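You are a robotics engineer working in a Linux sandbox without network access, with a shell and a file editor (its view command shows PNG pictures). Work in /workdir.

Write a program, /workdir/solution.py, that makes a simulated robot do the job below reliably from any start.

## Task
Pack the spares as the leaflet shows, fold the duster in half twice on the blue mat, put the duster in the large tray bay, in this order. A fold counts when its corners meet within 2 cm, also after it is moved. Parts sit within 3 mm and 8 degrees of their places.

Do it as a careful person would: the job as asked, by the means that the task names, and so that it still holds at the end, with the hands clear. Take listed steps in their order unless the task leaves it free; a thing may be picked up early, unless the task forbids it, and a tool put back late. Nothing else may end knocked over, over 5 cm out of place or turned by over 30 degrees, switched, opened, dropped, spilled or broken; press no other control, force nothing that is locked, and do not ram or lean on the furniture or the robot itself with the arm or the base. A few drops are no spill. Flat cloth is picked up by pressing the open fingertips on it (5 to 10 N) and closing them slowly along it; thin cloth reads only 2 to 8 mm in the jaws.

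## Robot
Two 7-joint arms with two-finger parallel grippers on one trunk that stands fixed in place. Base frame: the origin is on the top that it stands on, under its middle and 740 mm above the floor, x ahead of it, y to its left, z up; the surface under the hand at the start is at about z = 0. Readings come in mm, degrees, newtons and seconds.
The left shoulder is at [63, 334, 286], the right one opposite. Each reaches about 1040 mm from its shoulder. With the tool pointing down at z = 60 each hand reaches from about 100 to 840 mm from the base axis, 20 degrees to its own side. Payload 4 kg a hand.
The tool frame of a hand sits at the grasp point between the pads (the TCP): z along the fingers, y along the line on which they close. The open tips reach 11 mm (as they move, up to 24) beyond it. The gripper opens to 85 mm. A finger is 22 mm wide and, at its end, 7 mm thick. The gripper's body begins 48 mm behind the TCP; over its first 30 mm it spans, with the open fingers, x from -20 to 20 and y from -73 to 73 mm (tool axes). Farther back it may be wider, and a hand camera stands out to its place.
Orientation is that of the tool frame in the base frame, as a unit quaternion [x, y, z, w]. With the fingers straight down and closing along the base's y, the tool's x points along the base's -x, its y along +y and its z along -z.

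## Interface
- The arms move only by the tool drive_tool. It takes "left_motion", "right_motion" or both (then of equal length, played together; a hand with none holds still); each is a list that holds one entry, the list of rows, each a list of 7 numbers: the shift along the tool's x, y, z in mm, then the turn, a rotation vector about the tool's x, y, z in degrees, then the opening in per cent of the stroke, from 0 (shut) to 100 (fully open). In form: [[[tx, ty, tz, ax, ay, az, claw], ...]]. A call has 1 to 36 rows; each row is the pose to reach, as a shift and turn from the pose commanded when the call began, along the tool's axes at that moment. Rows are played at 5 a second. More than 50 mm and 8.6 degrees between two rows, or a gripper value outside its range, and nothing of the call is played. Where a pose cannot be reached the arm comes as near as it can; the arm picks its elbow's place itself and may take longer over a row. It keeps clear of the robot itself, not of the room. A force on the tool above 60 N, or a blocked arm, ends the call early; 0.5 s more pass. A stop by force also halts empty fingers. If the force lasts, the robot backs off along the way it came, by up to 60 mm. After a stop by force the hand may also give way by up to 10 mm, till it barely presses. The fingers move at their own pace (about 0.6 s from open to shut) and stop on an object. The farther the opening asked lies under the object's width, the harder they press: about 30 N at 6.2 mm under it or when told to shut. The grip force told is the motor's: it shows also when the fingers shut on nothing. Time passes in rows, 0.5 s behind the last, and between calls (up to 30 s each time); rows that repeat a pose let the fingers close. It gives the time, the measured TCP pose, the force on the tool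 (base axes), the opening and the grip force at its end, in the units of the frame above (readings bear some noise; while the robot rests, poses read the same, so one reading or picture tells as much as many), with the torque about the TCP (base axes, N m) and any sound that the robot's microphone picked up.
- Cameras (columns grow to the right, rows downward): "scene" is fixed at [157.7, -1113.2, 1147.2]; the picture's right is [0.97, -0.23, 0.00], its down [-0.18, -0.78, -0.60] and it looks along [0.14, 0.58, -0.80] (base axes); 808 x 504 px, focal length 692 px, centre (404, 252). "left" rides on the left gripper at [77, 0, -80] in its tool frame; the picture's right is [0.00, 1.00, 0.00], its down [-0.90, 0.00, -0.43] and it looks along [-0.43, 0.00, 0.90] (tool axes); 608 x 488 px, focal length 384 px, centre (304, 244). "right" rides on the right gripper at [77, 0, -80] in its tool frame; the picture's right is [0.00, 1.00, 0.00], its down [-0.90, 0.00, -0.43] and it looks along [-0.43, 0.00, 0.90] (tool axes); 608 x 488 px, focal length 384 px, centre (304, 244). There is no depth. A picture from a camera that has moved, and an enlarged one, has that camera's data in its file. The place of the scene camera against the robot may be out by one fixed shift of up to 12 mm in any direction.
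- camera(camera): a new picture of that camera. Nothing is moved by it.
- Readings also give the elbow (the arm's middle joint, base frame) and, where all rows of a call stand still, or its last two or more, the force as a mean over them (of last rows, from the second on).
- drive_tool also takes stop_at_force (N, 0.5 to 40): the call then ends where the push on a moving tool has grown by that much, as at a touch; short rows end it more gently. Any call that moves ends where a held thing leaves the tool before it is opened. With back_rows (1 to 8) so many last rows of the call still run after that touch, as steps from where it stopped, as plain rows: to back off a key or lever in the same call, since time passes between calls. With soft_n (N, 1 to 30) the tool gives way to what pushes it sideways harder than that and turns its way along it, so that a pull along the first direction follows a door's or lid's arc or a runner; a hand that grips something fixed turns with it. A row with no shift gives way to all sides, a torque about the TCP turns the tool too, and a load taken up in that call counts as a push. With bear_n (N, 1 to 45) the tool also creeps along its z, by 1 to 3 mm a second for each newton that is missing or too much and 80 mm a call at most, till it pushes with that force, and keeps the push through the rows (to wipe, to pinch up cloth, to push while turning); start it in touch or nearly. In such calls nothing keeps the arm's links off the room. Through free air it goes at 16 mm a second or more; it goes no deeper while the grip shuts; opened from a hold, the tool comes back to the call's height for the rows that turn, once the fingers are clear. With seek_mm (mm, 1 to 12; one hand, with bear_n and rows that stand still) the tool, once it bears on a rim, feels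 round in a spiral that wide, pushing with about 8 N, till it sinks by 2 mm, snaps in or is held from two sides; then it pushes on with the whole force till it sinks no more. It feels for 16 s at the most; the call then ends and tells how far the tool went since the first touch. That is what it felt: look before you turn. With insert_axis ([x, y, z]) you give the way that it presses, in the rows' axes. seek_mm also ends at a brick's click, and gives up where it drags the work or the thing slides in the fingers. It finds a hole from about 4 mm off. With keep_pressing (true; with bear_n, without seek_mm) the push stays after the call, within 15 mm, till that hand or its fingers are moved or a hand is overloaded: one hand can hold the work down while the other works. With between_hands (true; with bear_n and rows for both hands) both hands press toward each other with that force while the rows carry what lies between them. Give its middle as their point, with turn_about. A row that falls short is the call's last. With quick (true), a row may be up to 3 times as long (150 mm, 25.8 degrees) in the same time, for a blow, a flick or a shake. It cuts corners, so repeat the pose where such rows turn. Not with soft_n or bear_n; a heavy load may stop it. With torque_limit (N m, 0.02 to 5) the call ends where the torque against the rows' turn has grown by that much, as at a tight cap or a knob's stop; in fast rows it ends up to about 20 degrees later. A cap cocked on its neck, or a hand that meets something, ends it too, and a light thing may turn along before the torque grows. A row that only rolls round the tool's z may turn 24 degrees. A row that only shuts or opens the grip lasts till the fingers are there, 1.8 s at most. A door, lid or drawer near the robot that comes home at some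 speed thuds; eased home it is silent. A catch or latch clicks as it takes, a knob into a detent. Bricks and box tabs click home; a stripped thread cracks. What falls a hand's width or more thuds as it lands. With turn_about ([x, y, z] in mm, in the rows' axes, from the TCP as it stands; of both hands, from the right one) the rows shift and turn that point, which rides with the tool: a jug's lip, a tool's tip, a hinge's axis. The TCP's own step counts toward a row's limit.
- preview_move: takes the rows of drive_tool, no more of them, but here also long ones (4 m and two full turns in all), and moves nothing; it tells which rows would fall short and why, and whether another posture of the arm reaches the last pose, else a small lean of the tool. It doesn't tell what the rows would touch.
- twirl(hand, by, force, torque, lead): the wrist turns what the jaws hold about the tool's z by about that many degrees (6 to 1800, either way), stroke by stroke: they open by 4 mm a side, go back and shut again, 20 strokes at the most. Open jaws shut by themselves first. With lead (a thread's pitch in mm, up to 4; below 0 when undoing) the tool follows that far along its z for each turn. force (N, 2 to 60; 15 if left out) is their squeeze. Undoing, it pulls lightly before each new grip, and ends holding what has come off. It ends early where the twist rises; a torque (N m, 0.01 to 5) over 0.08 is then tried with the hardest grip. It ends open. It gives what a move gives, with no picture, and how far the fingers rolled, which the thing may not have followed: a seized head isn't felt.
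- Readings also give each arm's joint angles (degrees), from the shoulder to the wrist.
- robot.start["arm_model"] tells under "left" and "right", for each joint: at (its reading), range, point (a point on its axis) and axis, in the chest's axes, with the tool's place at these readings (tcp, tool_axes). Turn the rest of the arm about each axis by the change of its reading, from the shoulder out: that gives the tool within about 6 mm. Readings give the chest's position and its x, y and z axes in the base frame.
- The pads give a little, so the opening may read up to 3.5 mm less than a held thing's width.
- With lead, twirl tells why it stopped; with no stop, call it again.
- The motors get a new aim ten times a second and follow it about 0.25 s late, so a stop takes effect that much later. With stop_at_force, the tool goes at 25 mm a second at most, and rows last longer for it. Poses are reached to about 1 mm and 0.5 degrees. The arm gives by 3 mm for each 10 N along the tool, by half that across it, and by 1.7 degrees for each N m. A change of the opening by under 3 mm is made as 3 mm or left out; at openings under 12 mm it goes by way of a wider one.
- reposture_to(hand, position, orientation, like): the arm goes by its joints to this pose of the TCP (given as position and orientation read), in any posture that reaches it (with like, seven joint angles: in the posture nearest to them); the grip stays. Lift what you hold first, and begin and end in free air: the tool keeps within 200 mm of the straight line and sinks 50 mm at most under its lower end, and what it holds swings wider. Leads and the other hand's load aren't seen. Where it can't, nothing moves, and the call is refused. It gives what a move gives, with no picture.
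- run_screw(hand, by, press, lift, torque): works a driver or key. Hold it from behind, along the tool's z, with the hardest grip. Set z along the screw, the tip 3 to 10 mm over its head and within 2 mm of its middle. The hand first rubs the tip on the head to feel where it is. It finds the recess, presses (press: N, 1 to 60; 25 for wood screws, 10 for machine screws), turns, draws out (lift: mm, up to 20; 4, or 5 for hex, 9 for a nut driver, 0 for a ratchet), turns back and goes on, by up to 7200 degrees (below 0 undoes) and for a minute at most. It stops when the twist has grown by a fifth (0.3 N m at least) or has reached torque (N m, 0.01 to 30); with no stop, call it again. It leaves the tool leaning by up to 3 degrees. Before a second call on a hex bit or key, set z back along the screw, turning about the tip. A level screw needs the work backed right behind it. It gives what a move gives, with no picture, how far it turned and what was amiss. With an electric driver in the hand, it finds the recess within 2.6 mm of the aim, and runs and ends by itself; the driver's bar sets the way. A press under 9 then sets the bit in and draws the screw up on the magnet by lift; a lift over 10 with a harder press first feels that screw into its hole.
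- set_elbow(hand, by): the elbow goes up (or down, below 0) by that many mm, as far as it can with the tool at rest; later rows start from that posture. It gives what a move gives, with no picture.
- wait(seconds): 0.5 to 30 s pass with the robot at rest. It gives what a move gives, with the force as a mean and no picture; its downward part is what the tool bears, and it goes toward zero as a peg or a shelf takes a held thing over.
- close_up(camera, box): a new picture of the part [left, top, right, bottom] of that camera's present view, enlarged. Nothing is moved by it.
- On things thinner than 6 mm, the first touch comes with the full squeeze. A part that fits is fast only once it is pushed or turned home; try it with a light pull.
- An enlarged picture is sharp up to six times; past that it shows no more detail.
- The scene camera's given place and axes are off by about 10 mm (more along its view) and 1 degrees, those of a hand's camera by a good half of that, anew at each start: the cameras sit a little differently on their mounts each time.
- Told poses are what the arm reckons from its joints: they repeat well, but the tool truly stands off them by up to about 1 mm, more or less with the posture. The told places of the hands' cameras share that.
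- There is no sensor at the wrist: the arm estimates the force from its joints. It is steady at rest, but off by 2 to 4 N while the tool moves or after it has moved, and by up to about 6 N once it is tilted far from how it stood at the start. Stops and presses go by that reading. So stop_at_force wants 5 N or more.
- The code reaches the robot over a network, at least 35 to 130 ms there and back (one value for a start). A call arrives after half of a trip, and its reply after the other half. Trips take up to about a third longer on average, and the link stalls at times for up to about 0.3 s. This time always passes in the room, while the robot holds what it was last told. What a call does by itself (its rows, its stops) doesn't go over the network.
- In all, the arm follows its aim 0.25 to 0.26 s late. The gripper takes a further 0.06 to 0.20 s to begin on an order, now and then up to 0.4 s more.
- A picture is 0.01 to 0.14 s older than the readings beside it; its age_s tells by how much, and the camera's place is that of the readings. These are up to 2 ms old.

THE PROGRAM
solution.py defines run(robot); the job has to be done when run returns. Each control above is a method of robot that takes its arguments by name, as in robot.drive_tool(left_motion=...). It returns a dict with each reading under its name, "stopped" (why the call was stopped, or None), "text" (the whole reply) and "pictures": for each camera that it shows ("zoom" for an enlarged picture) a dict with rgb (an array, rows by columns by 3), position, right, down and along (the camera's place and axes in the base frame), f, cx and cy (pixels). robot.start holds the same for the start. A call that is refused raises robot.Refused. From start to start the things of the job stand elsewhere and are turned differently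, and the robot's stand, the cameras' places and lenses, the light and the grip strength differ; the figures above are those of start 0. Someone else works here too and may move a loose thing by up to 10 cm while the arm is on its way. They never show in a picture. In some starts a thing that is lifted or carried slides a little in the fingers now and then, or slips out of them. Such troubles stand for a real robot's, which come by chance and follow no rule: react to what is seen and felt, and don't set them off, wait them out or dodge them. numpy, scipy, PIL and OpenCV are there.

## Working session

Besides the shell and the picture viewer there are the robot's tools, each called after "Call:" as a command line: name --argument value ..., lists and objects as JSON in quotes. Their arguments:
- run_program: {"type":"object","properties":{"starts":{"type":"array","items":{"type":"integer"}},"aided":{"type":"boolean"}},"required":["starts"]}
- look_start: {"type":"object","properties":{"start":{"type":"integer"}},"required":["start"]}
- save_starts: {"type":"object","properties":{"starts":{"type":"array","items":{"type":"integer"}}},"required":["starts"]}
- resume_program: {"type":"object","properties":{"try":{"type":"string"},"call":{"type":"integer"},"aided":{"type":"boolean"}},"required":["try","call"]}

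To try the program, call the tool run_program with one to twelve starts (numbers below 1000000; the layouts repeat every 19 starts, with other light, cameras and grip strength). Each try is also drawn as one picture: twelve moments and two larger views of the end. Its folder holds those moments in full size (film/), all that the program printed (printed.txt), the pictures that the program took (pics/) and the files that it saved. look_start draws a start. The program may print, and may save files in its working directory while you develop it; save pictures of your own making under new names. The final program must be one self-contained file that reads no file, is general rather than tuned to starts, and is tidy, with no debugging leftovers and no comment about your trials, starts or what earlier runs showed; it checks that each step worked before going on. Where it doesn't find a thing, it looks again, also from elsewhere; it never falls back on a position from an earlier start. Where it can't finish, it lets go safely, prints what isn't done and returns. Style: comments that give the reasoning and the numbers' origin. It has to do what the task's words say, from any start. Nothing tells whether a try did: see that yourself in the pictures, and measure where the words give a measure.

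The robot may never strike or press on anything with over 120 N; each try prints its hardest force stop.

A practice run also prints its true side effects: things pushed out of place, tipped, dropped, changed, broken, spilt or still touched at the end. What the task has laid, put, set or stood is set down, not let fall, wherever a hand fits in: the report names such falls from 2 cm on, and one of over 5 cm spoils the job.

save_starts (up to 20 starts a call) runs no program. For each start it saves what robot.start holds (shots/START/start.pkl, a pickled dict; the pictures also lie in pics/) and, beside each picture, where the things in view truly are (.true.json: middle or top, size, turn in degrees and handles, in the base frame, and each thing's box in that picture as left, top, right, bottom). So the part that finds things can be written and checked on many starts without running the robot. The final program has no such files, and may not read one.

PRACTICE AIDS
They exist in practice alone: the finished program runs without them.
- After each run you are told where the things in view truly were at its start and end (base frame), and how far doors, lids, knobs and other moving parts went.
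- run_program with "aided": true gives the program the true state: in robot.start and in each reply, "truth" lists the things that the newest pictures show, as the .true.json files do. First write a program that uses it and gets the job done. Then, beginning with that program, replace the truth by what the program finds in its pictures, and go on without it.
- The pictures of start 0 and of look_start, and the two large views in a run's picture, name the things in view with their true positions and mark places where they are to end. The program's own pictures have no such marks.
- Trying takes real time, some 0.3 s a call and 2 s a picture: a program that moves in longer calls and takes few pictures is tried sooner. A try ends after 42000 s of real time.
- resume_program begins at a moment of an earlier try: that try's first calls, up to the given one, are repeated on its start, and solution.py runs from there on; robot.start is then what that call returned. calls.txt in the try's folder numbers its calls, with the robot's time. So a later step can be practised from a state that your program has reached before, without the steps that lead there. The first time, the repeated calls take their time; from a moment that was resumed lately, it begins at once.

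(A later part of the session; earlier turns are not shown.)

```bash
cd /workdir && cat dev/src/g_fold.py
```

```text
# --------------------------------------------------------------------------- the duster

CLOTH_TOP = MAT_TOP + 2.0
# Mat coordinates that leave room for both hands between the trunk, the right arm's foot, the leaflet and the tray.
RIGHT_HEM, NEAR_HEM, FAR_HEM = 160.0, -65.0, 205.0
PINCH = 45.0    # opening from which flat cloth is gathered
INSET = 18.0    # from a corner to the middle of the fingers that hold it
ABREAST, WIDEST = 195.0, 285.0   # least and greatest distance of the hands side by side


class Folder:
    """Spreads the duster, folds it and lays it in the bay."""

    def __init__(self, bench):
        self.bench, self.arms, self.mat = bench, bench.arms, bench.mat
        self.yaw = self.mat.yaw + 180   # jaws across the line between the hands, cameras toward the tray
        self.sure = []                  # places known to be the cloth's own corners
        self.used = []                  # places where it was last held
        self.drawn = None               # the way that it was last drawn over the mat

    # ---- looking

    def view_of(self, hand, place, height):
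        """The outline from right above `place`. The camera is tipped so that it shows above the fingers."""
        pose = Pose.looking(at_height(place, 0) - self.mat.u * height * np.tan(np.radians(13)),
                            height / np.cos(np.radians(13)), self.yaw, 13)
        return Outline(self.bench.look(hand, pose), CLOTH_TOP)

    def survey(self, height=540.0, place=None):
        """The whole outline, wherever the duster has got to."""
        mat = self.mat
        place = mat(0, 70) if place is None else place
        self.bench.park("right")
        for hand, place in (("left", place), ("left", mat(-120, 120)), ("right", mat(300, 0)), ("left", mat(20, 250))):
            if hand == "right":
                self.bench.park("left")
            outline = self.view_of(hand, place, height)
            if outline.area and not outline.whole and np.hypot(*(outline.middle - place)[:2]) > 40:
                outline = self.view_of(hand, outline.middle, 560)
            if outline.area:
                return outline
            self.bench.park(hand)
        raise Trouble("the duster was not found")

    # ---- taking hold

    def reach(self, hand, tips, yaw, gap=0.0, way=None):
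        """The pose with the fingertips at `tips`, leaning toward `way` as much as the arm needs. By
        default that is along the fingers' width, so that both of them touch."""
        if way is None:
            way = heading(yaw) * np.sign(heading(yaw) @ (SHOULDER[hand] - tips))
        pose = Pose.of_tips(tips, yaw, 0 * UP, gap)
        for _ in range(3):
            pose = Pose.of_tips(tips, yaw, Pose(pose.place, yaw).eased(hand, way).lean, gap)
        return pose

    def strain(self, hand, grip):
        """How awkward a grip is, from 0 on; infinite if the hand would be too near the tray or the leaflet."""
        u, v = self.mat.local(grip.place)
        lean = np.linalg.norm(grip.lean)
        clear = u < 188 and v < (220 if u > -20 else 300) and lean < 36 and np.hypot(*grip.place[:2]) > 80
        return lean / 100 + max(abs(grip.yaw - 110) - 60, 0) / 200 if clear else np.inf

    def corner_grip(self, hand, outline, corner, toward):
        """Jaws across the hem that runs from this corner toward the other hand, the outer finger off the cloth."""
        hem = unit(sum(corner.edges)) if corner.angle < 60 else max(corner.edges, key=lambda edge: edge @ toward)
        hem = hem if hem @ toward > 0.7 else toward
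        frame = Frame(corner.place, bearing(hem))
        along, across = frame.local(outline.points).T
        under = across[(abs(along - INSET) < 8) & (abs(across) < 45)]
        side = np.sign(frame.v @ (outline.middle - corner.place))
        # 6 mm inside the hem; a tip that is narrower than the jaws is taken by its middle.
        if len(under) == 0:
            offset = 0.0
        elif np.ptp(under) > 6 and (abs(along - INSET)[abs(across) < 45] < 2).sum() > 5 and np.ptp(under) < 34:
            offset = (under.max() + under.min()) / 2
        else:
            offset = side * (np.percentile(side * under, 15) + 6)
        yaw = bearing(hem if hand == "left" else -hem) + 180
        return self.reach(hand, frame(INSET, offset, CLOTH_TOP), 135 + wrap(yaw - 135), PINCH)

    def holding(self, *hands):
        return all(self.arms.width(hand) > 1.0 for hand in hands)   # empty jaws read 0

    def pinch(self, grips, push=0 * UP):
        """Press the open fingertips on the cloth and shut them slowly. With `push` the hand travels that
        way as it shuts, so that one finger stays where it is and the other shoves the hem up to it."""
        arms = self.arms
        if not arms.go(**{hand: grip.shifted(85 * UP) for hand, grip in grips.items()}):
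            return False
        arms.go(15.0, **{hand: grip.shifted(18 * UP) for hand, grip in grips.items()})
        for hand in grips:
            for _ in range(2):
                if arms.force(hand)[2] < 3.5:
                    arms.touch(hand, arms.aim[hand].place[2] - grips[hand].place[2] + 9)
        wide = max(grip.gap for grip in grips.values())
        # Under 12 mm each step would go by way of a wider opening, so the last stretch is one step.
        gaps = [wide, wide, *np.arange(wide - 4, 12.5, -4), 0, 0, 0]
        arms.play({hand: [arms.aim[hand].shifted(push * (wide - max(gap, 8)) / 2).but(gap=gap) for gap in gaps]
                   for hand in grips}, bear_n=7)
        log("  pinched", *[(h[0], round(arms.measured(h).place[2]), arms.width(h)) for h in grips])
        return self.holding(*grips)

    def let_go(self, *hands, gap=36.0):
        self.arms.jaws(3, **{hand: gap for hand in hands})
        self.arms.lift(130, *hands, step=15.0)

    def ready(self):
        """Poses from which the hands can get to any grips side by side."""
        return {"left": Pose(self.mat(-80, 100, 220), self.yaw), "right": Pose(self.mat(160, 100, 220), self.yaw)}

    def abreast(self, us, path):
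        """Poses that take the fingertips of the hands, each at its u, along a path of (v, z)."""
        return {hand: [self.reach(hand, self.mat(u, v, z), self.yaw, way=-self.mat.v) for v, z in path] for hand, u in us.items()}

    def track(self, us, path, step=20.0):
        return self.arms.go(step, -self.mat.v, **self.abreast(us, path))

    def raising(self, grips, us, z):
        """Poses from two grips up to the height z over the mat's middle. The hands swing round each
        other, since on straight lines they could come too close."""
        starts = {hand: grip.shifted(60 * UP).but(gap=0.0) for hand, grip in grips.items()}
        ends = self.abreast(us, [(100, z)])
        rows = {hand: [starts[hand]] for hand in HANDS}
        for t in (0.25, 0.5, 0.75, 1.0):
            left, right = (starts[hand].toward(ends[hand][0], t) for hand in HANDS)
            line = right.place - left.place
            apart = unit(line) * max(us["right"] - us["left"] - np.linalg.norm(line), 0) / 2
            rows["left"].append(left.shifted(-apart).eased("left"))
            rows["right"].append(right.shifted(apart).eased("right"))
        return rows

    @staticmethod
    def stations(grips, beyond):
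        """The hands' u that keep their distance, with `beyond` mm of cloth outside the right one."""
        span = min(np.hypot(*(grips["right"].place - grips["left"].place)[:2]), WIDEST)
        return {"left": RIGHT_HEM - beyond - span, "right": RIGHT_HEM - beyond}

    # ---- spreading

    def rate(self, corner):
        def among(places):
            return any(np.hypot(*(corner.place - p)[:2]) < 35 for p in places)
        return corner.clean + 0.2 * (corner.angle < 100) + 0.4 * among(self.sure) - 0.3 * among(self.used)

    def best_pair(self, outline):
        """The two places most likely to be the ends of one hem, and the grips for them; None if there are none."""
        plans = []
        for left, right in outline.pairs():
            span = np.linalg.norm(right.place - left.place)
            toward = unit(right.place - left.place)
            # The arms can cross only a little. Two doubled corners would just keep the folds between them.
            if span > ABREAST + 2 * INSET and toward[1] < 0.5 and max(left.clean, right.clean) > 0.55:
                grips = {"left": self.corner_grip("left", outline, left, toward),
                         "right": self.corner_grip("right", outline, right, -toward)}
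                merit = self.rate(left) + self.rate(right) - sum(self.strain(*g) for g in grips.items())
                merit += (span < DUSTER + 15) * (0.3 + 0.5 * outline.straight(left.place, right.place))
                plans.append((merit, (left, right), grips))
        for merit, pair, grips in sorted((p for p in plans if p[0] > -np.inf), key=lambda plan: -plan[0])[:8]:
            up = self.raising(grips, self.stations(grips, INSET + pair[1].short), 290)
            if self.arms.can({hand: [self.ready()[hand], grip.shifted(85 * UP), grip] + up[hand] for hand, grip in grips.items()}):
                log(" pair", merit, *[c.clean for c in pair], *[c.short for c in pair], *[self.mat.local(g.place) for g in grips.values()],
                    *[round(g.yaw) for g in grips.values()], np.linalg.norm(grips["right"].lean))
                return pair, grips
            log(" cannot", merit, *[self.mat.local(g.place) for g in grips.values()])
        return None

    def lay_out(self, beyond, onward, stretch):
        """Hang the duster from both hands and lay it out toward the far (1) or near (-1) side of the mat."""
        mat, arms = self.mat, self.arms
        us = self.stations(arms.aim, beyond)
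        arms.go(25.0, **self.raising(arms.aim, us, 290))
        room = us["left"] - (us["right"] - WIDEST)
        if stretch and room > 15 and self.holding(*HANDS):
            # A stop at 5 N comes some 15 mm after the cloth is taut, as the arms give.
            arms.go(5.0, left=arms.aim["left"].shifted(-room * mat.u), stop_at_force=5)
            us["left"] = min(us["left"], mat.local(arms.aim["left"].place)[0] + 15)
            log("  taut", us["right"] - us["left"], arms.now["stopped"] and "stop", arms.force("left") @ mat.u)
        first, last = (NEAR_HEM - 10, FAR_HEM - 15) if onward > 0 else (FAR_HEM, NEAR_HEM + 15)
        self.track(us, [(first, 290), (first, 262)], 25.0)
        # If a hand loses the cloth the call ends; the other still has to lay it down.
        for _ in HANDS:
            if self.track(us, [(last - 70 * onward, 70), (last, 12)], 15.0):
                break
        log("  held", arms.width("left"), arms.width("right"))
        self.let_go(*HANDS)
        self.used = [mat(us["left"] - INSET, last + 15 * onward), mat(RIGHT_HEM, last + 15 * onward)]
        self.drawn = onward * mat.v

    def hang_out(self, outline, pair, grips):
        left, right = (corner.place for corner in pair)
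        # It leaves the jaws cleanly only if it trails on the side where it lay when they took it. That
        # matters once it is nearly flat; till then it is laid outward, where its next corners are best reached.
        beyond = np.cross(right - left, outline.middle - left)[2] > 0
        onward = -1 if beyond and outline.area > 0.7 * DUSTER ** 2 and min(c.clean for c in pair) > 0.6 else 1
        self.arms.go(**self.ready())
        self.sure, self.used = [], [left, right]
        if self.pinch(grips):
            self.lay_out(INSET + pair[1].short, onward, stretch=not outline.straight(left, right))
        else:
            self.let_go(*HANDS)

    def drag_out(self, outline):
        """Begin afresh: hang the duster from one hand by its top layer and draw it out along the mat. What
        trails farthest is a corner. Hung from that as well, it shows the next corner along a hem."""
        mat, arms = self.mat, self.arms
        plans = []
        for corner in outline.corners():
            inward = unit(sum(corner.edges))
            for hand in HANDS:
                grip = self.reach(hand, corner.place + 40 * inward, 135 + wrap(bearing(inward) - 45, 180), PINCH)
                plans.append((self.rate(corner) - self.strain(hand, grip) - (hand == "right"), hand, grip, corner))
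        for _, hand, grip, corner in sorted(plans, key=lambda plan: -plan[0]):
            self.bench.park("left" if hand == "right" else "right")
            if arms.can({hand: [grip.shifted(85 * UP), grip]}):
                break
        log(" drag", hand, mat.local(grip.place), grip.yaw)
        self.sure, self.used = [], [corner.place]
        if self.pinch({hand: grip}):
            start, end = (mat(150, 40, 400), mat(-140, 180, 40)) if hand == "left" else (mat(-90, 130, 400), mat(150, 110, 40))
            arms.lift(250, hand, step=25.0)
            arms.go(25.0, **{hand: Pose(start, self.yaw)})
            arms.go(20.0, **{hand: Pose(end, self.yaw)})
            self.used, self.drawn = [], unit(at_height(end - start, 0))
            if hand == "left" and self.holding(hand):
                outline = self.view_tail()
                tail = min(outline.corners() if outline.area else [], key=lambda c: c.place @ self.drawn, default=None)
                if tail is not None:
                    grip = self.corner_grip("right", outline, tail, unit(at_height(end - tail.place, 0)))
                    log(" tail", mat.local(grip.place), grip.yaw, np.linalg.norm(grip.lean))
                    if self.strain("right", grip) < np.inf and arms.can({"right": [grip.shifted(85 * UP), grip]}):
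                        if self.pinch({"right": grip}):
                            self.lay_out(INSET, 1, stretch=True)
                            self.sure = self.used[1:]
                            return
                        self.let_go("right")
        self.let_go(hand)

    def view_tail(self):
        return Outline(self.bench.look("right", Pose.looking(self.mat(20, 100), 420, self.yaw, 20)), CLOTH_TOP)

    def lies_flat(self, outline):
        quad = outline.quad(self.mat.yaw)
        short, bulge = outline.misfit(quad)
        log(" flat?", outline.area / DUSTER ** 2, lengths(quad), short, bulge, outline.flat.sum() / outline.area)
        return quad if outline.whole and np.all(abs(lengths(quad) - DUSTER) < 12) and short.max() < 12 and bulge < 14 else None

    def spread(self):
        """Lay the duster out again and again, each time by its best corners, until it lies flat. Gives its corners."""
        best, stale = 0.0, 0
        for _ in range(ROUNDS):
            outline = self.survey()
            if (quad := self.lies_flat(outline)) is not None:
                return quad
            if self.drawn is not None:   # what trails farthest lies farthest from the hands, and of a square that is a corner
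                self.sure.append(outline.points[np.argmin(outline.points @ self.drawn)])
                self.drawn = None
            open_part = outline.area / DUSTER ** 2
            best, stale = (open_part, 0) if open_part > min(best + 0.08, 0.8) else (best, stale + 1)
            if stale < 2 and (plan := self.best_pair(outline)) is not None:
                self.hang_out(outline, *plan)
            else:
                self.drag_out(outline)
                best, stale = 0.0, 0
        raise Trouble("the duster could not be spread flat")

    # ---- folding

    def fold_once(self, quad):
        """Lift it by its midline, so that both halves hang equally long, and lay them toward the near side."""
        left, right = (quad[1] + quad[2]) / 2, (quad[0] + quad[3]) / 2
        along = unit(right - left)
        yaw = 135 + wrap(bearing(along) + 45)
        grips = {"left": self.reach("left", left + 35 * along, yaw, PINCH), "right": self.reach("right", right - 35 * along, yaw, PINCH)}
        self.arms.go(**self.ready())
        if self.pinch(grips):
            us = self.stations(self.arms.aim, 45)
            self.arms.go(15.0, **self.raising(self.arms.aim, us, 166))
            self.track(us, [(200, 166)])
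            self.track(us, [(180, 136), (140, 101), (100, 61), (60, 26), (20, 12)], 12.0)
            log("  held", self.arms.width("left"), self.arms.width("right"))
        self.let_go(*HANDS, gap=34.0)

    def shove(self, hem, inward, yaw, inside, roll):
        """Take all layers at a hem with the right hand. A pinch would gather only the top one; here the outer
        finger, which the roll sets lower, shoves their edges up to the inner one, `inside` from the hem."""
        self.bench.park("left")
        return self.pinch({"right": Pose.of_tips(hem + (inside - 25) * inward, 135 + wrap(yaw - 135), roll * inward, 50.0)}, push=inward)

    def fold_twice(self, quad):
        """Turn the left end over onto the right one like a page."""
        arms = self.arms
        # Nearer to the open hems than to the fold, as those are what must meet.
        start, end = (0.58 * far + 0.42 * near for far, near in ((quad[1], quad[2]), (quad[0], quad[3])))
        along = unit(end - start)
        if not self.shove(start, along, bearing(along) + 270, 40, 6):
            return self.let_go("right")
        held, hinge = arms.aim["right"], at_height((start + end) / 2, 0)
        radius = (hinge - held.place) @ along
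        # The fingers lean over with the page, so that the hem flops outward when they open.
        arms.go(12.0, right=[Pose.of_tips(hinge - (radius - 2 * t) * np.cos(np.pi * t) * along
                                          + (8 + 10 * t + (radius - 12) * np.sin(np.pi * t)) * UP, held.yaw, -35 * t * along, 0.0)
                             for t in np.linspace(0, 1, 9)[1:]])
        log("  held", arms.width("right"))
        arms.jaws(2, right=22.0)
        out = arms.aim["right"].but(lean=-10 * along)
        arms.go(6.0, right=[out.shifted(30 * along + 4 * UP), out.shifted(40 * along + 60 * UP)])
        arms.lift(HOVER, "right")

    def put_away(self, quad):
        """Take it near its four corners, so that they can't part, and lay it in the bay away from the mat."""
        arms, tray = self.arms, self.bench.tray
        along = unit(quad[0] - quad[1])
        inward = np.cross(along, UP)
        if not self.shove(quad[0] - 41 * along, inward, bearing(along) + 180, 38, 9):
            return self.let_go("right")
        held = arms.aim["right"].but(lean=0 * UP)
        arms.go(15.0, right=[held.shifted(d * inward + z * UP) for d, z in ((5, 40), (35, 100), (35, 170))])
        v = BAY_CENTRE[1] - 25   # the grip is that far off the middle of the folded duster
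        arms.go(20.0, right=[Pose(tray(u, w, 200), tray.yaw + yaw) for u, w, yaw in ((-70, 10, 135), (-40, v, 90), (-85, v, 90))])
        arms.go(12.0, -tray.u, right=[Pose(tray(u, v, z), tray.yaw + 90) for u, z in ((-80, 150), (-55, 125), (-10, 90), (25, 55), (45, 35))])
        log("  held", arms.width("right"))
        self.let_go("right", gap=30.0)

    def measure(self, hand, place):
        self.bench.park("left" if hand == "right" else "right")
        outline = self.view_of(hand, place, 400 if hand == "left" else 300)
        quad = outline.quad(self.mat.yaw)
        log(" measure", lengths(quad), *outline.misfit(quad), outline.whole, show=True)
        return quad

    def fold_and_stow(self):
        self.fold_once(self.spread())
        self.fold_twice(self.measure("left", self.mat(15, 70)))
        self.put_away(self.measure("left", self.mat(70, 70)))
        self.measure("right", self.bench.tray(*BAY_CENTRE))


ROUNDS = 7
```

```bash
cd /workdir && cat dev/src/d_bench.py dev/src/f_outline.py dev/src/z_run.py dev/dv.py dev/cl.py solution.py
```

```text
# --------------------------------------------------------------------------- the bench

PARKED = {"left": Pose((220, 110, 330), 135), "right": Pose((420, -470, 330), 135)}
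HOVER = 165.0   # TCP height from which what lies under the tool shows clear of the fingers and their load


class Bench:
    """The robot with what it has learnt about its cameras and the table."""

    def __init__(self, robot):
        self.robot, self.arms = robot, Arms(robot)
        self.mount = {hand: np.zeros(6) for hand in HANDS}
        self.white = {hand: np.ones(3) for hand in HANDS}
        self.tray = self.mat = None

    def look(self, hand, pose=None):
        if pose is not None:
            self.arms.go(**{hand: pose})
        picture = self.robot.camera(camera=hand)["pictures"][hand]
        return View(picture, self.mount[hand], self.white[hand])

    def park(self, hand):
        """Up and back toward the arm's own side, in one line: a stretched arm can't go straight up."""
        self.arms.go(**{hand: PARKED[hand]})

    def find_tray(self):
        """Look over the right arm's part of the table until the tray shows."""
        for x, y in ((400, -430), (480, -300), (420, -600), (300, -560), (560, -460)):
            tray = self.look("right", Pose((x, y, 330), 135)).tray()
            if tray is not None:
                self.tray = tray
                return
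        raise Trouble("the tray was not found")

    def rings(self, view, reach, spares=RINGED):
        """Sightings of those empty holders that lie clear of the picture's edge and the fingers."""
        found = []
        for spare in spares:
            x, y = view.project(self.tray(*spare.seat, RING_TOP / 2))
            if 35 < x < 573 and 35 < y < (255 if abs(x - 304) < 150 else 300):
                centre, quality = view.holder(spare, self.tray, reach)
                if quality > 0.4:
                    found.append((view, spare, view.project(centre)))
        return found

    def learn_tray(self):
        """Find the tray. Its grey floor tells the right camera's colour cast, its rings the true mount."""
        self.find_tray()
        # Near and far, turned and shifted: only so do a mount's shift and its twist come apart.
        views = [self.look("right", Pose(self.tray(u, v, z), self.tray.yaw + yaw)) for u, v, z, yaw in
                 ((-30, 30, 300, 180), (-20, 90, 170, 180), (-30, 70, 160, 265), (40, 110, 290, 265), (-30, 110, 170, 90))]
        floor = np.concatenate([view.plan(view.rgb, Frame(self.tray(u, -10), 0), TRAY_FLOOR, 16, 2).reshape(-1, 3)
                                for view in views for u in (-55, 55)])
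        grey = np.median(floor[floor.min(axis=1) > 75], axis=0)   # not the fingers, nor outside the picture
        self.white["right"] = grey / grey[1]
        for view in views:
            view.set_white(self.white["right"])
        for reach in (20, 5):
            seen = [s for view in views for s in self.rings(view, reach)]
            if len(seen) < 10:
                return False
            self.mount["right"], self.tray, miss = fit_mount(
                views, lambda tray: [view.project(tray(*spare.seat, (TRAY_FLOOR + RING_TOP) / 2)) - px for view, spare, px in seen],
                self.tray, self.mount["right"])
        log("calibrated right", self.mount["right"], len(seen), miss, self.tray.centre, self.tray.yaw)
        return miss < 0.6

    def learn_mat(self):
        """Find the mat, with its u toward the tray. Its blue and its edges calibrate the left camera."""
        for x, y in ((130, -110), (300, -100), (200, 50), (250, -220)):
            view = self.look("left", Pose.looking((x, y, 0), 480, 135))
            if (mat := view.mat()) is not None:
                break
        else:
            return False
        toward = bearing(self.tray.centre - mat.centre)
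        self.mat = mat = Frame(mat.centre, toward + wrap(mat.yaw - toward, 90))
        blue = np.median(view.rgb[view.colour("mat") > 0.9], axis=0)
        self.white["left"] = blue / blue[1] / np.exp((-0.31, 0, 0.26))   # the mat's own colour under white light
        views = [self.look("left", Pose.looking(mat(u, v), distance, mat.yaw + yaw, slant)) for u, v, distance, yaw, slant in
                 ((-40, 40, 480, 180, 0), (-110, 150, 240, 180, 25), (-70, 90, 330, 100, 20), (90, 110, 250, 180, 5), (20, 90, 400, 260, 10))]
        for reach in (25, 6):
            seen = [(view, k, view.mat_edge(Frame(self.mat.centre, self.mat.yaw + k), reach)) for view in views for k in (0, 90, 180, 270)]
            if sum(len(px) for _, _, px in seen) < 60:
                return False
            self.mount["left"], self.mat, miss = fit_mount(
                views, lambda mat: [(Frame(mat.centre, mat.yaw + k).local(view.hit(px, MAT_TOP))[:, 0] - MAT_HALF)
                                    * view.f / view.place[2] for view, k, px in seen], self.mat, self.mount["left"])
        log("calibrated left", self.mount["left"], sum(len(px) for _, _, px in seen), miss, self.mat.centre, self.mat.yaw, show=True)
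        return miss < 0.6

    def get_bearings(self):
        self.arms.jaws(left=0, right=0)   # shut fingers hide least of the picture
        self.park("left")
        if not any(self.learn_tray() for _ in range(3)):
            raise Trouble("the right camera could not be calibrated on the tray's rings")
        self.park("right")
        if not any(self.learn_mat() for _ in range(3)):
            raise Trouble("the blue mat was not found")
        self.park("left")


# --------------------------------------------------------------------------- the duster's shape

class Corner:
    """A tip of the silhouette: where it is, the ways its two edges run, the angle between them, and
    how like a square corner of one flat layer it is (0 to 1). A place on a hem may stand in for the
    corner that lies `short` mm farther on."""

    def __init__(self, place, edges, angle, clean, short=0.0):
        self.place, self.edges, self.angle, self.clean, self.short = place, edges, angle, clean, short


class Outline:
    """The duster's silhouette on the level z: `points` in the base frame, anticlockwise, a millimetre apart."""
    HALF = 400

    def __init__(self, view, z):
        self.view, self.frame = view, Frame(view.place, 0)
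        cover = np.uint8(self.plan(view.colour("orange"), z) > 0.5)
        blobs = cv2.findContours(cv2.morphologyEx(cover, cv2.MORPH_OPEN, np.ones((3, 3), np.uint8)),
                                 cv2.RETR_EXTERNAL, cv2.CHAIN_APPROX_NONE)[0]
        blob = max(blobs, key=cv2.contourArea, default=None)
        self.area = 0.0 if blob is None else cv2.contourArea(blob)
        if self.area < 3500:   # the oil dropper has its colour too, but even a tight wad is larger
            self.area = 0.0
            return
        self.mask = cv2.drawContours(np.zeros_like(cover), [blob], 0, 1, -1) > 0
        ring = blob[:, 0, ::-1] - float(self.HALF)
        ring = ring if cv2.contourArea(np.float32(ring), oriented=True) > 0 else ring[::-1]
        ring = ndimage.gaussian_filter1d(ring, 1.2, axis=0, mode="wrap")
        run = np.r_[0, np.cumsum(np.linalg.norm(np.diff(ring, axis=0), axis=1))]
        self.points = self.frame(*(np.interp(np.arange(run[-1]), run, x) for x in ring.T), z)
        self.middle = self.frame(*(np.argwhere(self.mask).mean(axis=0) - self.HALF), z)
        x, y = view.project(self.points).T
        # Shut fingers reach up to row 310 in the middle of the picture, their knuckles to row 420.
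        self.whole = bool(np.all((abs(x - 304) < 298) & (y > 5) & (y < np.clip(250 + abs(x - 304), 304, 410))))
        # Where the cloth slopes, its nap shines pale; the edge of a layer casts a shadow.
        depth, light = (cv2.GaussianBlur(self.plan(image, z), (0, 0), 1.5) for image in (view.rg - view.bg, view.light))
        self.flat = self.mask & (depth > np.percentile(depth[self.mask], 85) - 0.22) & (np.hypot(*np.gradient(light)) < 0.02)

    def plan(self, image, z):
        return self.view.plan(image, self.frame, z, self.HALF, 1.0)

    def likeness(self, place, inward, angle, radius):
        """How well the cloth round `place` agrees with a flat wedge of that angle: overlap over union."""
        u, v = np.mgrid[-radius:radius + 1, -radius:radius + 1]
        near = np.hypot(u, v) < radius
        wedge = near & (abs(wrap(bearing((u, v)) - inward)) < angle / 2)
        a, b = np.round(self.frame.local(place)).astype(int) + self.HALF
        mask, flat = (np.pad(m, radius)[a:a + len(u), b:b + len(u)] for m in (self.mask, self.flat))
        return (flat & wedge).sum() / (mask & near | wedge).sum()

    def corners(self):
        ahead, back = (np.roll(self.points, k, axis=0) - self.points for k in (-26, 26))
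        angles = (bearing(back.T) - bearing(ahead.T)) % 360
        found = []
        for i in np.flatnonzero((angles == ndimage.minimum_filter1d(angles, 41, mode="wrap")) & (angles < 135)):
            ring = np.roll(self.points, -i, axis=0)
            found.append(Corner(ring[0], [unit(ring[40 * k] - ring[6 * k]) for k in (1, -1)], angles[i],
                                self.likeness(ring[0], bearing(ahead[i]) + angles[i] / 2, 90, 50)))
        return found

    def pairs(self):
        """Places that two hands might take: any two tips, or a clean corner and a place far along its hem.
        The corner at that hem's end is often doubled over, and only falls open if it is left free."""
        corners = self.corners()
        pairs = [(a, b) for a in corners for b in corners if a is not b]
        for corner in (c for c in corners if c.clean > 0.6):
            ring = np.roll(self.points, -np.linalg.norm(self.points - corner.place, axis=1).argmin(), axis=0)
            for k in (1, -1):
                end, held = ring[240 * k % len(ring)], ring[220 * k % len(ring)]
                if np.linalg.norm(end - corner.place) > 232 and self.straight(corner.place, end):
                    back = unit(ring[190 * k] - end)
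                    stand_in = Corner(end, [back], 180, self.likeness(held, bearing(back) - 90 * k, 180, 32), DUSTER - 240)
                    pairs += [(corner, stand_in), (stand_in, corner)]
        return pairs

    def straight(self, a, b):
        """Whether the silhouette runs straight from a to b."""
        along = a + np.linspace(0.1, 0.9, 17)[:, None] * (b - a)
        return np.linalg.norm(along[:, None] - self.points, axis=2).min(axis=1).max() < 12

    def quad(self, yaw):
        """Corners of the four straight lines that fit it best, anticlockwise from the one nearest to yaw + 45."""
        centre, _, turn = cv2.minAreaRect(np.float32(self.points[:, :2]))
        lines = []
        for k in range(4):
            side = Frame(centre, yaw + wrap(turn - yaw, 90) + 90 * k)
            x, y = side.local(self.points).T
            on = self.points[(x > 0.5 * x.max()) & (abs(y) < 0.75 * abs(y).max()), :2]
            dx, dy, x0, y0 = cv2.fitLine(np.float32(on), cv2.DIST_L1, 0, 0.01, 0.001).ravel()
            lines.append((dy, -dx, dx * y0 - dy * x0))
        meets = np.cross(lines, np.roll(lines, -1, axis=0))
        return np.c_[meets[:, :2] / meets[:, 2:], np.full(4, self.points[0, 2])]

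    def misfit(self, quad):
        """How far each corner of the quad is from the silhouette, and the silhouette at worst from its sides."""
        sides = np.float32(quad[:, :2])
        return (np.linalg.norm(quad[:, None] - self.points, axis=2).min(axis=1),
                max(abs(cv2.pointPolygonTest(sides, (float(x), float(y)), True)) for x, y, _ in self.points[::3]))


def lengths(quad):
    """Of a quad's sides: far, left, near, right."""
    return np.linalg.norm(quad - np.roll(quad, -1, axis=0), axis=1)


def log(*words, show=False):
    pass


def run(robot):
    bench = Bench(robot)
    bench.get_bearings()
    Packer(bench).pack_all()
import sys,os,pickle,re; sys.path.insert(0,'/workdir/dev')
import numpy as np, importlib, main
importlib.reload(main)
np.set_printoptions(precision=1,suppress=True,linewidth=170)
def fmt(w):
    if isinstance(w,(float,np.floating)): return f'{w:.2f}'.rstrip('0').rstrip('.')
    return str(w)
LOG=[]; BENCH=[]
def log(*w,show=False):
    s=' '.join(map(fmt,w)); LOG.append(s)
    with open('log.txt','a') as f: f.write(f'[{CALLS[0]}] '+s+'\n')
    if (show and not QUIET) or VERBOSE: print(s)
    if BENCH and BENCH[0].tray is not None:
        b=BENCH[0]; pickle.dump(dict(mount=b.mount,white=b.white,tray=(b.tray.centre,b.tray.yaw),mat=b.mat and (b.mat.centre,b.mat.yaw)),open('bench.pkl','wb'))
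VERBOSE=False; QUIET=False; CALLS=[0]
main.log=log
_init=main.Bench.__init__
class Counted:
    def __init__(s,r): s._r=r
    def __getattr__(s,k):
        a=getattr(s._r,k)
        if not callable(a): return a
        def f(*x,**y):
            CALLS[0]+=1; r=a(*x,**y)
            if k=='drive_tool':
                st=r['stopped']; note=[]
                if st and 'as was asked' not in st: note.append(st[:150])
                for h in main.HANDS:
                    F=np.array(r[h+'_contact_force'])
                    if np.linalg.norm(F)>12: note.append(f'{h} F {F}')
                    if r[h+'_elbow'][2]<260: note.append(f"{h} elbow {r[h+'_elbow']}")
                note+=[f'{q}: {str(r[q])[:100]}' for q in r if not q.startswith(('left_','right_','chest','time_s','text','truth','pictures','stopped','left joints allow','right joints allow'))]
                if note: log('  !!',*note)
            return r
        return f
def init(s,robot): _init(s,Counted(robot)); BENCH[:]=[s]
main.Bench.__init__=init
def start_no(): return int(re.search(r'start(\d+)',os.getcwd()).group(1))
def restore(robot,run,call=0):
    """Bench with the calibration of an earlier try, for resume_program"""
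    b=main.Bench(robot); d=pickle.load(open(f'/workdir/runs/{run}/bench.pkl','rb')); CALLS[0]=call
    b.mount,b.white,b.tray=d['mount'],d['white'],main.Frame(*d['tray']); b.mat=d['mat'] and main.Frame(*d['mat'])
    return b
_play=main.Arms.play
def play(s,rows,**o):
    ok=_play(s,rows,**o)
    if not ok and not s.now['stopped']: log('  !! short',*[(h[0],(s.measured(h).place-r[-1].place).round().tolist()) for h,r in rows.items()])
    return ok
main.Arms.play=play
"""dev: tiles of every duster outline with truth, choices"""
import sys; sys.path.insert(0,'/workdir/dev')
import dv, pickle, numpy as np, cv2; from dv import main
from main import *
from PIL import Image
TILES=[]; DATA=[]; TRUTH=[None]; MAT=[None]
def px(p):
    u,v=MAT[0].local(p).T; return np.stack([(290-v)*.5,(250-u)*.5],-1).round().astype(int)
def tile(view):
    m=MAT[0]; u,v=np.meshgrid(250-np.arange(230)*2.,290-np.arange(210)*2.,indexing='ij')
    if m.local(view.place)[0]>260: u=u+220; v=v-120
    q=view.project(m(u,v,5)).astype(np.float32)
    return np.ascontiguousarray(np.clip(cv2.remap(view.rgb,q[...,0],q[...,1],cv2.INTER_LINEAR),0,255).astype(np.uint8))
def save():
    if TILES: Image.fromarray(np.hstack(TILES)).save('tiles.png')
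    pickle.dump(DATA,open('looks.pkl','wb'))
_look=Bench.look
def look(s,hand,pose=None):
    if pose is not None: s.arms.go(**{hand:pose})
    r=s.robot.camera(camera=hand); TRUTH[0]=next((t for t in r.get('truth',[]) if t['name']=='duster'),None)
    return View(r['pictures'][hand],s.mount[hand],s.white[hand])
Bench.look=look
def spread_of(C): return max(np.linalg.norm(a-b) for a in C for b in C)
_view_of=Folder.view_of
_view_tail=Folder.view_tail
def view_of(s,hand=None,place=None,height=None):
    o=_view_of(s,hand,place,height) if hand else _view_tail(s); MAT[0]=s.mat; t=tile(o.view); T=TRUTH[0]; C=None
    if T and 'own_corners' in T:
        C=np.array(T['own_corners']); main.log(' truth',np.c_[s.mat.local(C),C[:,2]].round().astype(int).tolist(),T['lies_open'])
        for p in px(C+(s.mat.u*-220+s.mat.v*120)*(s.mat.local(o.view.place)[0]>260)): cv2.circle(t,tuple(map(int,p)),2,(0,255,0),-1)
    cv2.putText(t,f"{dv.start_no()}:{dv.CALLS[0]} {o.area/729:.0f}%",(2,11),0,.4,(255,255,255),1,cv2.LINE_AA)
    TILES.append(t); DATA.append((dv.CALLS[0],C,T and T.get('lies_open'),list(s.sure),list(s.used))); save()
    return o
Folder.view_of=view_of; Folder.view_tail=view_of
_pinch=Folder.pinch
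def pinch(s,grips,*a,**k):
    if TILES:
        for h,g in grips.items():
            c=g.place+g.turn.apply(22*UP); d=heading(g.yaw+90)*g.gap/2
            cv2.line(TILES[-1],*[tuple(map(int,px(c+k*d))) for k in(1,-1)],(0,255,255) if h=='left' else (255,0,255),1)
        save()
    return _pinch(s,grips,*a,**k)
Folder.pinch=pinch
import sys; sys.path.insert(0,'/workdir/dev')
import dv, cl; from main import *
def run(robot):
    dv.QUIET=True
    b=Bench(robot); b.get_bearings()
    try: Folder(b).fold_and_stow()
    except Trouble as e: print(e)
```

```bash
cd /workdir && cat dev/src/e_pack.py
```

```text
# --------------------------------------------------------------------------- the spares

CARRY = 64.0   # height of a carried part's lowest point: the tallest thing on its way stands 50 high
# Places in the empty bay, clear of its label, where a fallen part is laid and then stood up.
LAY_AT, STAND_AT = (0.0, -115.0), (0.0, -15.0)


class Packer:
    """Puts the spares into their holders with the right hand."""

    def __init__(self, bench):
        self.bench, self.arms = bench, bench.arms
        self.loose = {}      # part -> (foot, turn of its label), while it is known to stand there
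        self.last = {}       # part -> where it was last seen or held
        self.packed = []
        self.misses = 0      # grips that have failed in a row

    def pack_all(self):
        self.survey()
        for spare in SPARES:
            # A part that fell upside down among the holders needs five rounds.
            if not any(self.pack(spare, attempt) for attempt in range(12)):
                raise Trouble(f"the {spare.name} could not be packed")
            self.packed.append(spare)

    def pack(self, spare, attempt):
        self.sight(spare)
        if spare not in self.loose:
            if attempt and self.sits(spare):
                return True
            if not self.recover(spare):
                return False
        load = self.pick(spare)
        self.misses = self.misses + 1 if load is None else 0
        return load is not None and self.seat(spare, *load) and self.sits(spare)

    # ---- finding

    def lookouts(self):
        tray = self.bench.tray
        for u, v, yaw in ((190, 20, 180), (0, 0, 180), (200, -110, 180), (190, 120, 90), (330, 0, 180), (-60, 90, 180)):
            yield Pose.looking(tray(u, v), 400, tray.yaw + yaw, 8, gap=STROKE)

    def survey(self):
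        """Look over the table round the tray, place by place, until all parts have been seen standing."""
        for pose in self.lookouts():
            view = self.bench.look("right", pose)
            for spare in (s for s in SPARES if s not in self.loose):
                spots = [at_height(view.hit(px.mean(axis=0), np.mean(spare.band)), 0) for px in view.spots(spare.colour)]
                fits = [view.part(spare, c, 8) for c in spots if np.any(abs(self.bench.tray.local(c)) > TRAY_HALF)]
                # The leaflet's drawings have the parts' colours too, but no wood round them.
                fits = [f for f in fits if f[2] > 0.55 and
                        view.plan(view.colour("wood"), Frame(f[0], 0), 0, spare.radius + 22, 2).mean() > 0.25]
                if fits:
                    self.loose[spare] = max(fits, key=lambda f: f[2])[:2]
            if len(self.loose) == len(SPARES):
                break
        log("survey", {s.name[:6]: c[0][:2].round().tolist() for s, c in self.loose.items()})

    def refit(self, view, spare):
        """Refit the tray's frame on the empty holders in view, so that it is exact at this part's."""
        bench, z = self.bench, (TRAY_FLOOR + RING_TOP) / 2
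        found = {s: view.hit(px, RING_TOP if s.boxy else z)
                 for _, s, px in bench.rings(view, 12, [s for s in SPARES if s not in self.packed])}
        anchors = sorted(found, key=lambda s: np.hypot(*np.subtract(s.seat, spare.seat)))
        for anchor in anchors:
            arms = [(found[s] - found[anchor], bench.tray(*s.seat) - bench.tray(*anchor.seat)) for s in anchors if s is not anchor]
            turns = [wrap(bearing(a) - bearing(b)) for a, b in arms if abs(np.hypot(*a[:2]) - np.hypot(*b[:2])) < 1.5]
            if turns or len(found) == 1:
                # One pair of holders gives the turn to a degree only, so the old turn counts as well.
                yaw = bench.tray.yaw + np.median(turns + [0.0])
                log("  refit", anchor.name, (found[anchor] - bench.tray(*anchor.seat))[:2], np.array(turns))
                bench.tray = Frame(found[anchor] - Frame((0, 0), yaw)(*anchor.seat), yaw)
                return True
        return False

    def sight(self, spare):
        """Measure the part's holder from right above it: the arm is then as it will be when it brings the part."""
        for _ in range(2):
            tray = self.bench.tray
            self.arms.lift(HOVER, "right")
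            view = self.bench.look("right", Pose(tray(*spare.seat, HOVER), tray.yaw + 180))
            if self.refit(view, spare) or any(self.in_seat(view, s) for s in self.packed[-2:]):
                return
            log("  TRAY?", spare.name, show=True)
            self.bench.find_tray()

    def in_seat(self, view, spare):
        tray = self.bench.tray
        foot, turn, quality = view.part(spare, tray(*spare.seat, TRAY_FLOOR), 8, seated=True)
        log("  in seat", spare.name, (foot - tray(*spare.seat))[:2], turn, round(quality, 2))
        # One that stands on the rim shows 6 mm off from here; a label may be 8 degrees off.
        return quality > 0.45 and np.linalg.norm(tray.local(foot) - spare.seat) < 3.2 and (
            turn is None or abs(wrap(turn - tray.yaw, 180)) < 5)

    def sits(self, spare):
        tray = self.bench.tray
        view = self.bench.look("right", Pose(tray(*spare.seat, HOVER), tray.yaw + 180))
        if self.in_seat(view, spare):
            return True
        log("  NOT SEATED", spare.name, show=True)
        return False

    def known(self, view, spare):
        """Mask of what may be mistaken for this part: its holder, the packed parts, the bay's label."""
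        tray, mask = self.bench.tray, np.zeros(view.light.shape, np.uint8)
        shapes = [(BAY_CENTRE, (94, 28), (TRAY_FLOOR,))]
        shapes += [(s.seat, np.array(s.size) + 11, (TRAY_FLOOR, RING_TOP)) for s in self.packed + [spare]]
        shapes += [(s.seat, np.array(s.size) + 3, (TRAY_FLOOR, TRAY_FLOOR + s.height)) for s in self.packed]
        if spare.colour == "black":   # the fingers, and the shade in the small rings
            mask[285:] = 1
            shapes += [(s.seat, s.size, (RING_TOP,)) for s in SPARES if s.radius < 12]
        for place, size, band in shapes:
            cv2.fillConvexPoly(mask, view.outline(tray(*place), size, band, tray.yaw).astype(np.int32), 1)
        return mask > 0

    def track_down(self, spare):
        """Foot and rotation of a part that may have fallen, rolled or been moved."""
        bench, tray = self.bench, self.bench.tray
        yaw, tried = tray.yaw + 180, []

        def known(view):
            return self.known(view, spare)

        def over(p, aside, slant, distance, gap):
            # The leaflet leans back from v = 200 on; below v = 215 the hand stays well clear of it.
            u, v = tray.local(p) + (-25, aside)
            return Pose.looking(tray(u, min(v, 215), 20), distance, yaw, slant, gap)

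        first = [over(self.last[spare], 0, 15, 330, STROKE)] if spare in self.last else []
        for pose in first + list(self.lookouts()):
            view, guesses = bench.look("right", pose), []
            for colour in {c for c, _, _ in spare.bands if c == spare.colour or np.mean(spare.colours == c) > 0.45}:
                for px in view.spots(colour):
                    seeds = np.concatenate([view.hit(px, z) for z in (10, 20, 30, 40)])
                    u, v = tray.local(seeds.mean(axis=0))
                    if u > -160 and v < 260:   # not the duster, nor the leaflet's drawings
                        foot, turn, quality = fit_pose(spare, [view], known, colour, seeds, 5, 400)
                        place = foot + turn.apply(spare.skin.mean(axis=0))
                        if quality > 0.25:
                            guesses.append((quality - np.hypot(*(place - self.last.get(spare, place))[:2]) / 500, place, colour, seeds))
            for _, place, colour, seeds in sorted(guesses, key=lambda g: -g[0])[:3]:
                if all(np.linalg.norm((place - p)[:2]) > 15 for p in tried):
                    tried.append(place)
                    # From three sides, each about 25 degrees off plumb, for its height and tilt.
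                    views = [bench.look("right", over(place, aside, slant, 250, 0)) for aside, slant in ((100, 10), (0, 30), (-100, 10))]
                    foot, turn, quality = fit_pose(spare, views, known, colour, seeds)
                    log("  FOUND", spare.name, tray.local(foot), foot[2], "axis", (10 * turn.apply(UP) @ np.array([tray.u, tray.v, UP]).T).round(), quality, show=True)
                    if quality > 0.33:
                        return foot, turn
        raise Trouble(f"the {spare.name} was not found")

    # ---- picking up

    def room(self, spare, place, yaw, gap, z):
        """How far the open fingers, with their tips at the height z, stay from what else stands there."""
        tray = self.bench.tray
        x, y = np.meshgrid(np.linspace(-11, 11, 7), np.outer((-1, 1), (0, 0.5, 1)))

        def fingers(top):   # 22 wide; 7 thick at the tip and a millimetre more for each 4 above it
            return tray.local(Frame(place, yaw)(x.ravel(), (np.sign(y + 1e-9 * np.repeat((-1, 1), 3)[:, None]) * gap / 2
                                                           + y * (7 + (top - z) / 4)).ravel()))

        things = [(s.seat, s.radius + s.play + RING_WALL, RING_TOP) for s in SPARES]
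        things += [(s.seat, s.radius, TRAY_FLOOR + s.height) for s in self.packed]
        things += [(tray.local(foot), s.radius, s.height) for s, (foot, _) in self.loose.items() if s is not spare]
        room = [np.linalg.norm(fingers(top) - c, axis=1).min() - r for c, r, top in things if top > z - 1]
        if z < TRAY_RIM + 1:
            p = fingers(TRAY_RIM)
            edge = np.max(abs(p) - TRAY_HALF, axis=1)
            room += [abs(edge + 1.5).min() - 1.5, np.maximum(abs(p[:, 1] - DIVIDER) - 1.5, edge).min()]
        return min(room + [8.0])

    @staticmethod
    def across(spare, turn, yaw):
        """Width of the standing part between jaws at this yaw."""
        return spare.size[0] if spare.boxy and abs(wrap(turn - yaw, 180)) > 45 else spare.size[1]

    def grip_yaw(self, spare, foot, turn):
        """The yaw that leaves the open fingers most room. The camera stays on the side off the leaflet,
        and a label lies along the fingers' width if it can, as there is most room so at the holder."""
        tray = self.bench.tray
        yaws = tray.yaw + np.arange(30, 211, 10)
        if spare.boxy:
            yaws = [tray.yaw + 120 + wrap(turn + k - tray.yaw - 120, 180) for k in (0, 90)]
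        return max(yaws, key=lambda yaw: self.room(spare, foot, yaw, self.across(spare, turn, yaw) + 12, foot[2] + spare.tips)
                   - (abs(yaw - tray.yaw - 180) / 60 if turn is None else abs(wrap(turn - yaw, 180)) / 20))

    def holds(self, width):
        return self.arms.now["right_grip_force"] > 6 and width - 6 < self.arms.width("right") < width + 4

    def pick(self, spare):
        """Grip a standing part. Gives its width, its label's turn in the jaws and the TCP's height over its foot."""
        arms = self.arms
        foot, turn = self.loose.pop(spare)
        yaw = self.grip_yaw(spare, foot, turn)
        self.last[spare] = foot
        # Look from right above it, and again from half way down: it may have been moved meanwhile.
        for z in (HOVER, foot[2] + max(spare.height + 50, 100)):
            view = self.bench.look("right", Pose(at_height(foot, z), yaw, gap=62))
            seen, turn, quality = view.part(spare, foot, 10)
            log(" ", spare.name, "seen", seen - foot, turn, round(quality, 2), "yaw", round(yaw))
            if quality < 0.5 or np.linalg.norm(seen - foot) > 5:
                log("  MOVED", spare.name, z, quality, seen - foot, show=True)
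                return None
            foot = seen
            if spare.boxy:
                yaw += wrap(turn - yaw, 90)
        width = self.across(spare, turn, yaw)
        grip = Pose(foot + (spare.tips + tip_length(width)) * UP, yaw, gap=width + 12)
        arms.settle("right", grip.but(place=foot + (spare.height + 30) * UP))
        if arms.go(5.0, right=grip, stop_at_force=7):
            arms.jaws(2, right=width - 4)   # some 18 N: a firm hold, but not the hardest
            log("  gripped", arms.width("right"), arms.now["right_grip_force"], arms.measured("right").place - grip.place)
            if self.holds(width):
                return width, None if turn is None else turn - yaw, grip.place[2] - foot[2]
            arms.jaws(right=width + 12)
        log("  MISSED", spare.name, arms.now["stopped"], show=True)
        return None

    # ---- putting in

    def carry(self, spare, width, *poses):
        """False if the part slips out on the way."""
        self.arms.go(25.0, right=list(poses))
        self.last[spare] = self.arms.aim["right"].place
        if not self.holds(width):
            log("  LOST", spare.name, self.bench.tray.local(self.last[spare]), show=True)
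        return self.holds(width)

    def seat(self, spare, width, twist, stem):
        arms, bench = self.arms, self.bench
        picked, (u, v), high = arms.aim["right"], spare.seat, stem + CARRY
        # By way of the empty bay, where a part that slips does no harm and is easily picked up again.
        if not self.carry(spare, width, picked.but(place=at_height(picked.place, max(high, picked.place[2] + 25))),
                          Pose(bench.tray(u - 15, 0, high), bench.tray.yaw + 180)):
            return False
        view = bench.look("right")
        if not any(np.linalg.norm(view.project(bench.tray(*s.seat, 12)) - px) < 6
                   for _, s, px in bench.rings(view, 8, [s for s in SPARES if s not in self.packed])):
            log("  TRAY MOVED?", spare.name, show=True)
            self.sight(spare)
        tray = bench.tray
        # Jaws across the rows leave most room; a label has to lie along them, as in the leaflet.
        yaw = tray.yaw + (180 if twist is None else 135 + wrap(45 - twist, 180))
        above = Pose(tray(u, v, stem + RING_TOP + 8), yaw)
        if not self.carry(spare, width, arms.aim["right"].but(yaw=yaw), above.but(place=tray(u, v, high)), above):
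            return False
        arms.settle("right", above)
        log("  above", arms.measured("right").place - above.place, arms.measured("right").yaw - yaw)

        def on_rim():   # the rim is 16 mm over the floor; the part may have slid down a little in the jaws
            return arms.measured("right").place[2] - stem - TRAY_FLOOR > 10

        arms.touch("right", RING_TOP - TRAY_FLOOR + 11, 6)
        short = arms.measured("right").place[2] - stem - TRAY_FLOOR
        log("  down", spare.name, short, arms.force("right"), show=abs(short) > 2.5)
        if on_rim() and self.holds(width):
            arms.play({"right": [arms.aim["right"]] * 2}, bear_n=8, seek_mm=6)
            log("  seek", arms.measured("right").place[2] - stem - TRAY_FLOOR, show=True)
            if on_rim() and self.holds(width):   # it must have shifted in the jaws: grip it anew
                aside = Pose(tray(*STAND_AT, high), yaw)
                if self.carry(spare, width, above.but(place=tray(u, v, high)), aside):
                    self.set_down(spare, width, aside.but(place=tray(*STAND_AT, stem + TRAY_FLOOR)))
                return False
        arms.jaws(2, right=width + 7)
        arms.lift(HOVER, "right")
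        return True

    def set_down(self, spare, width, pose):
        """Lower the part until it is felt to rest, near `pose`; let go and draw back along the fingers."""
        arms = self.arms
        if self.carry(spare, width, pose.shifted(15 * UP)):
            arms.touch("right", 25, 6)
            log("  set down", arms.measured("right").place[2] - pose.place[2], show=True)
            arms.jaws(3, right=width + 14)
            there = arms.aim["right"]
            back = there.shifted(there.turn.apply(-45 * UP) + 10 * UP)
            arms.go(20.0, right=[back, back.but(place=at_height(back.place, 130))])
            arms.go(right=Pose(at_height(pose.place, HOVER), pose.yaw))

    # ---- a part that isn't standing where it stood

    def recover(self, spare):
        """Find the part anew. True if it stands upright; if not, it is brought one step nearer to that."""
        tray = self.bench.tray
        foot, turn = self.track_down(spare)
        axis = turn.apply(UP)
        body = foot + turn.apply(spare.skin)
        if spare.two_headed:
            # The spool may stand on either end. Of the fuse pack only the label tells the top; while that
            # is out of sight any side will do for it, as long as all quarter turns go the same way.
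            up = tray.v if abs(axis[2]) < 0.9 else -UP if spare.boxy else UP
            if axis @ up < 0:
                foot, turn, axis = foot + spare.height * axis, turn * Rotation.from_euler("x", 180, degrees=True), -axis
        top = at_height(body.mean(axis=0), body[:, 2].max())
        upright = self.bench.look("right", Pose(at_height(top, HOVER), tray.yaw + 180)).printed(top) if spare.boxy else axis[2] > 0.9
        self.last[spare] = middle = body.mean(axis=0)
        if upright:
            floors = (TRAY_FLOOR, RING_TOP) if np.all(abs(tray.local(middle)) < TRAY_HALF) else (0.0,)
            near = at_height(middle, min(floors, key=lambda z: abs(z - body[:, 2].min())))
            near, label, quality = self.bench.look("right", Pose(at_height(near, HOVER), tray.yaw + 180)).part(spare, near, 8)
            if quality > 0.5 and self.misses < 2:
                self.loose[spare] = near, label
                return True
        # The way that its top end points, or will point after a quarter turn.
        way = bearing(axis) if abs(axis[2]) < 0.9 else bearing(turn.apply([1, 0, 0])) if spare.boxy else tray.yaw + 90
        u, v = tray.local(middle) - LAY_AT
        ready = abs(u) < 65 and -25 < v < 120 and abs(wrap(way - tray.yaw - 90, 360 if abs(axis[2]) < 0.9 else 90)) < 35
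        if ready and abs(axis[2]) > 0.9:
            way = tray.yaw + 90 + wrap(way - tray.yaw - 90, 90)
        self.turn_over(spare, foot, turn, way, ready and not upright and axis[2] < 0.5)
        return False

    def turn_over(self, spare, foot, turn, way, tip):
        """Take the part across its axis and lay it in the bay with `way` toward the holders; or, if it
        lies so already, `tip` it up by a quarter turn: the fingers lean 20 degrees one way to take it
        and 70 the other way to stand it, which keeps both the camera and the wrist off the tray."""
        arms, tray = self.arms, self.bench.tray
        axis, body = turn.apply(UP), foot + turn.apply(spare.skin)
        if tip:   # it rests on the bay's floor, which is known better than the pictures give its height
            foot, body = (p + (TRAY_FLOOR - body[:, 2].min()) * UP for p in (foot, body))
        plans = []
        for along in (0,) if tip else (0, -5, 5, -10, 10):
            at = foot + (spare.tips + along) * axis
            for askew in (0,) if tip or spare.boxy else (0, -20, 20) if abs(axis[2]) < 0.9 else range(-90, 90, 30):
                yaw = 135 + wrap(way + askew + 180 - 135, 360 if tip else 180)
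                x, y = Frame(at, yaw).local(body).T
                y = y[abs(x) < 12]
                place = at + heading(yaw + 90) * (y.max() + y.min()) / 2
                for z in (max(at[2] - 4, body[:, 2].min() + 5.5), RING_TOP + 1.5, TRAY_RIM + 1.5):
                    # Room for the fingers comes first, then a hold below the part's widest place.
                    merit = min(self.room(spare, place, yaw, np.ptp(y) + 6, z), 3) - abs(z - at[2] + 4) / 3
                    plans.append((merit - abs(along) / 8 - abs(askew) / 40 - 9 * (z < at[2] - 5), at_height(place, z), yaw, askew))
        plans.sort(key=lambda plan: -plan[0])
        merit, tips, yaw, askew = plans[0 if tip else self.misses]   # another hold, if the best one keeps failing
        x, y = Frame(tips, yaw - askew).local(body).T
        width = np.ptp(y[abs(x) < 9])
        gap = width + 6 + abs(askew) / 3 + np.clip(2 * self.room(spare, tips, yaw, width + 8, tips[2]), 0, 8)
        grip = Pose.of_tips(tips, yaw, -20 * tip * heading(way), gap)
        log("  TIP" if tip else "  LAY", spare.name, merit, tray.local(tips), tips[2], yaw, width, gap, show=True)
        arms.go(right=grip.but(place=at_height(grip.place, HOVER)))
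        arms.settle("right", grip.but(place=at_height(grip.place, 85)))
        if not arms.go(5.0, right=grip, stop_at_force=6):
            log("  blocked", arms.measured("right").place[2] - grip.place[2], show=True)
            arms.go(right=arms.aim["right"].shifted(1.5 * UP))
        arms.jaws(3, right=width - 5)
        log("  width", arms.width("right"), arms.now["right_grip_force"], show=True)
        if not self.holds(width):
            arms.jaws(right=gap)
            self.misses += 1
            return
        held, self.misses = arms.aim["right"], 0
        if tip:
            end = Pose.of_tips(tray(*STAND_AT), tray.yaw + 270, 70 * tray.v, width - 5)
        else:
            end = Pose(tray(*LAY_AT), yaw + wrap(tray.yaw + 90 - way - askew + yaw - 135) + 135 - yaw, gap=width - 5)
        swing = end.turn * held.turn.inv()
        end.place[2] = TRAY_FLOOR - swing.apply(body - held.place)[:, 2].min()
        high = held.place[2] + CARRY - body[:, 2].min()
        if self.carry(spare, width, held.but(place=at_height(held.place, high)), end.but(place=at_height(end.place, high))):
            self.set_down(spare, width, end)
```

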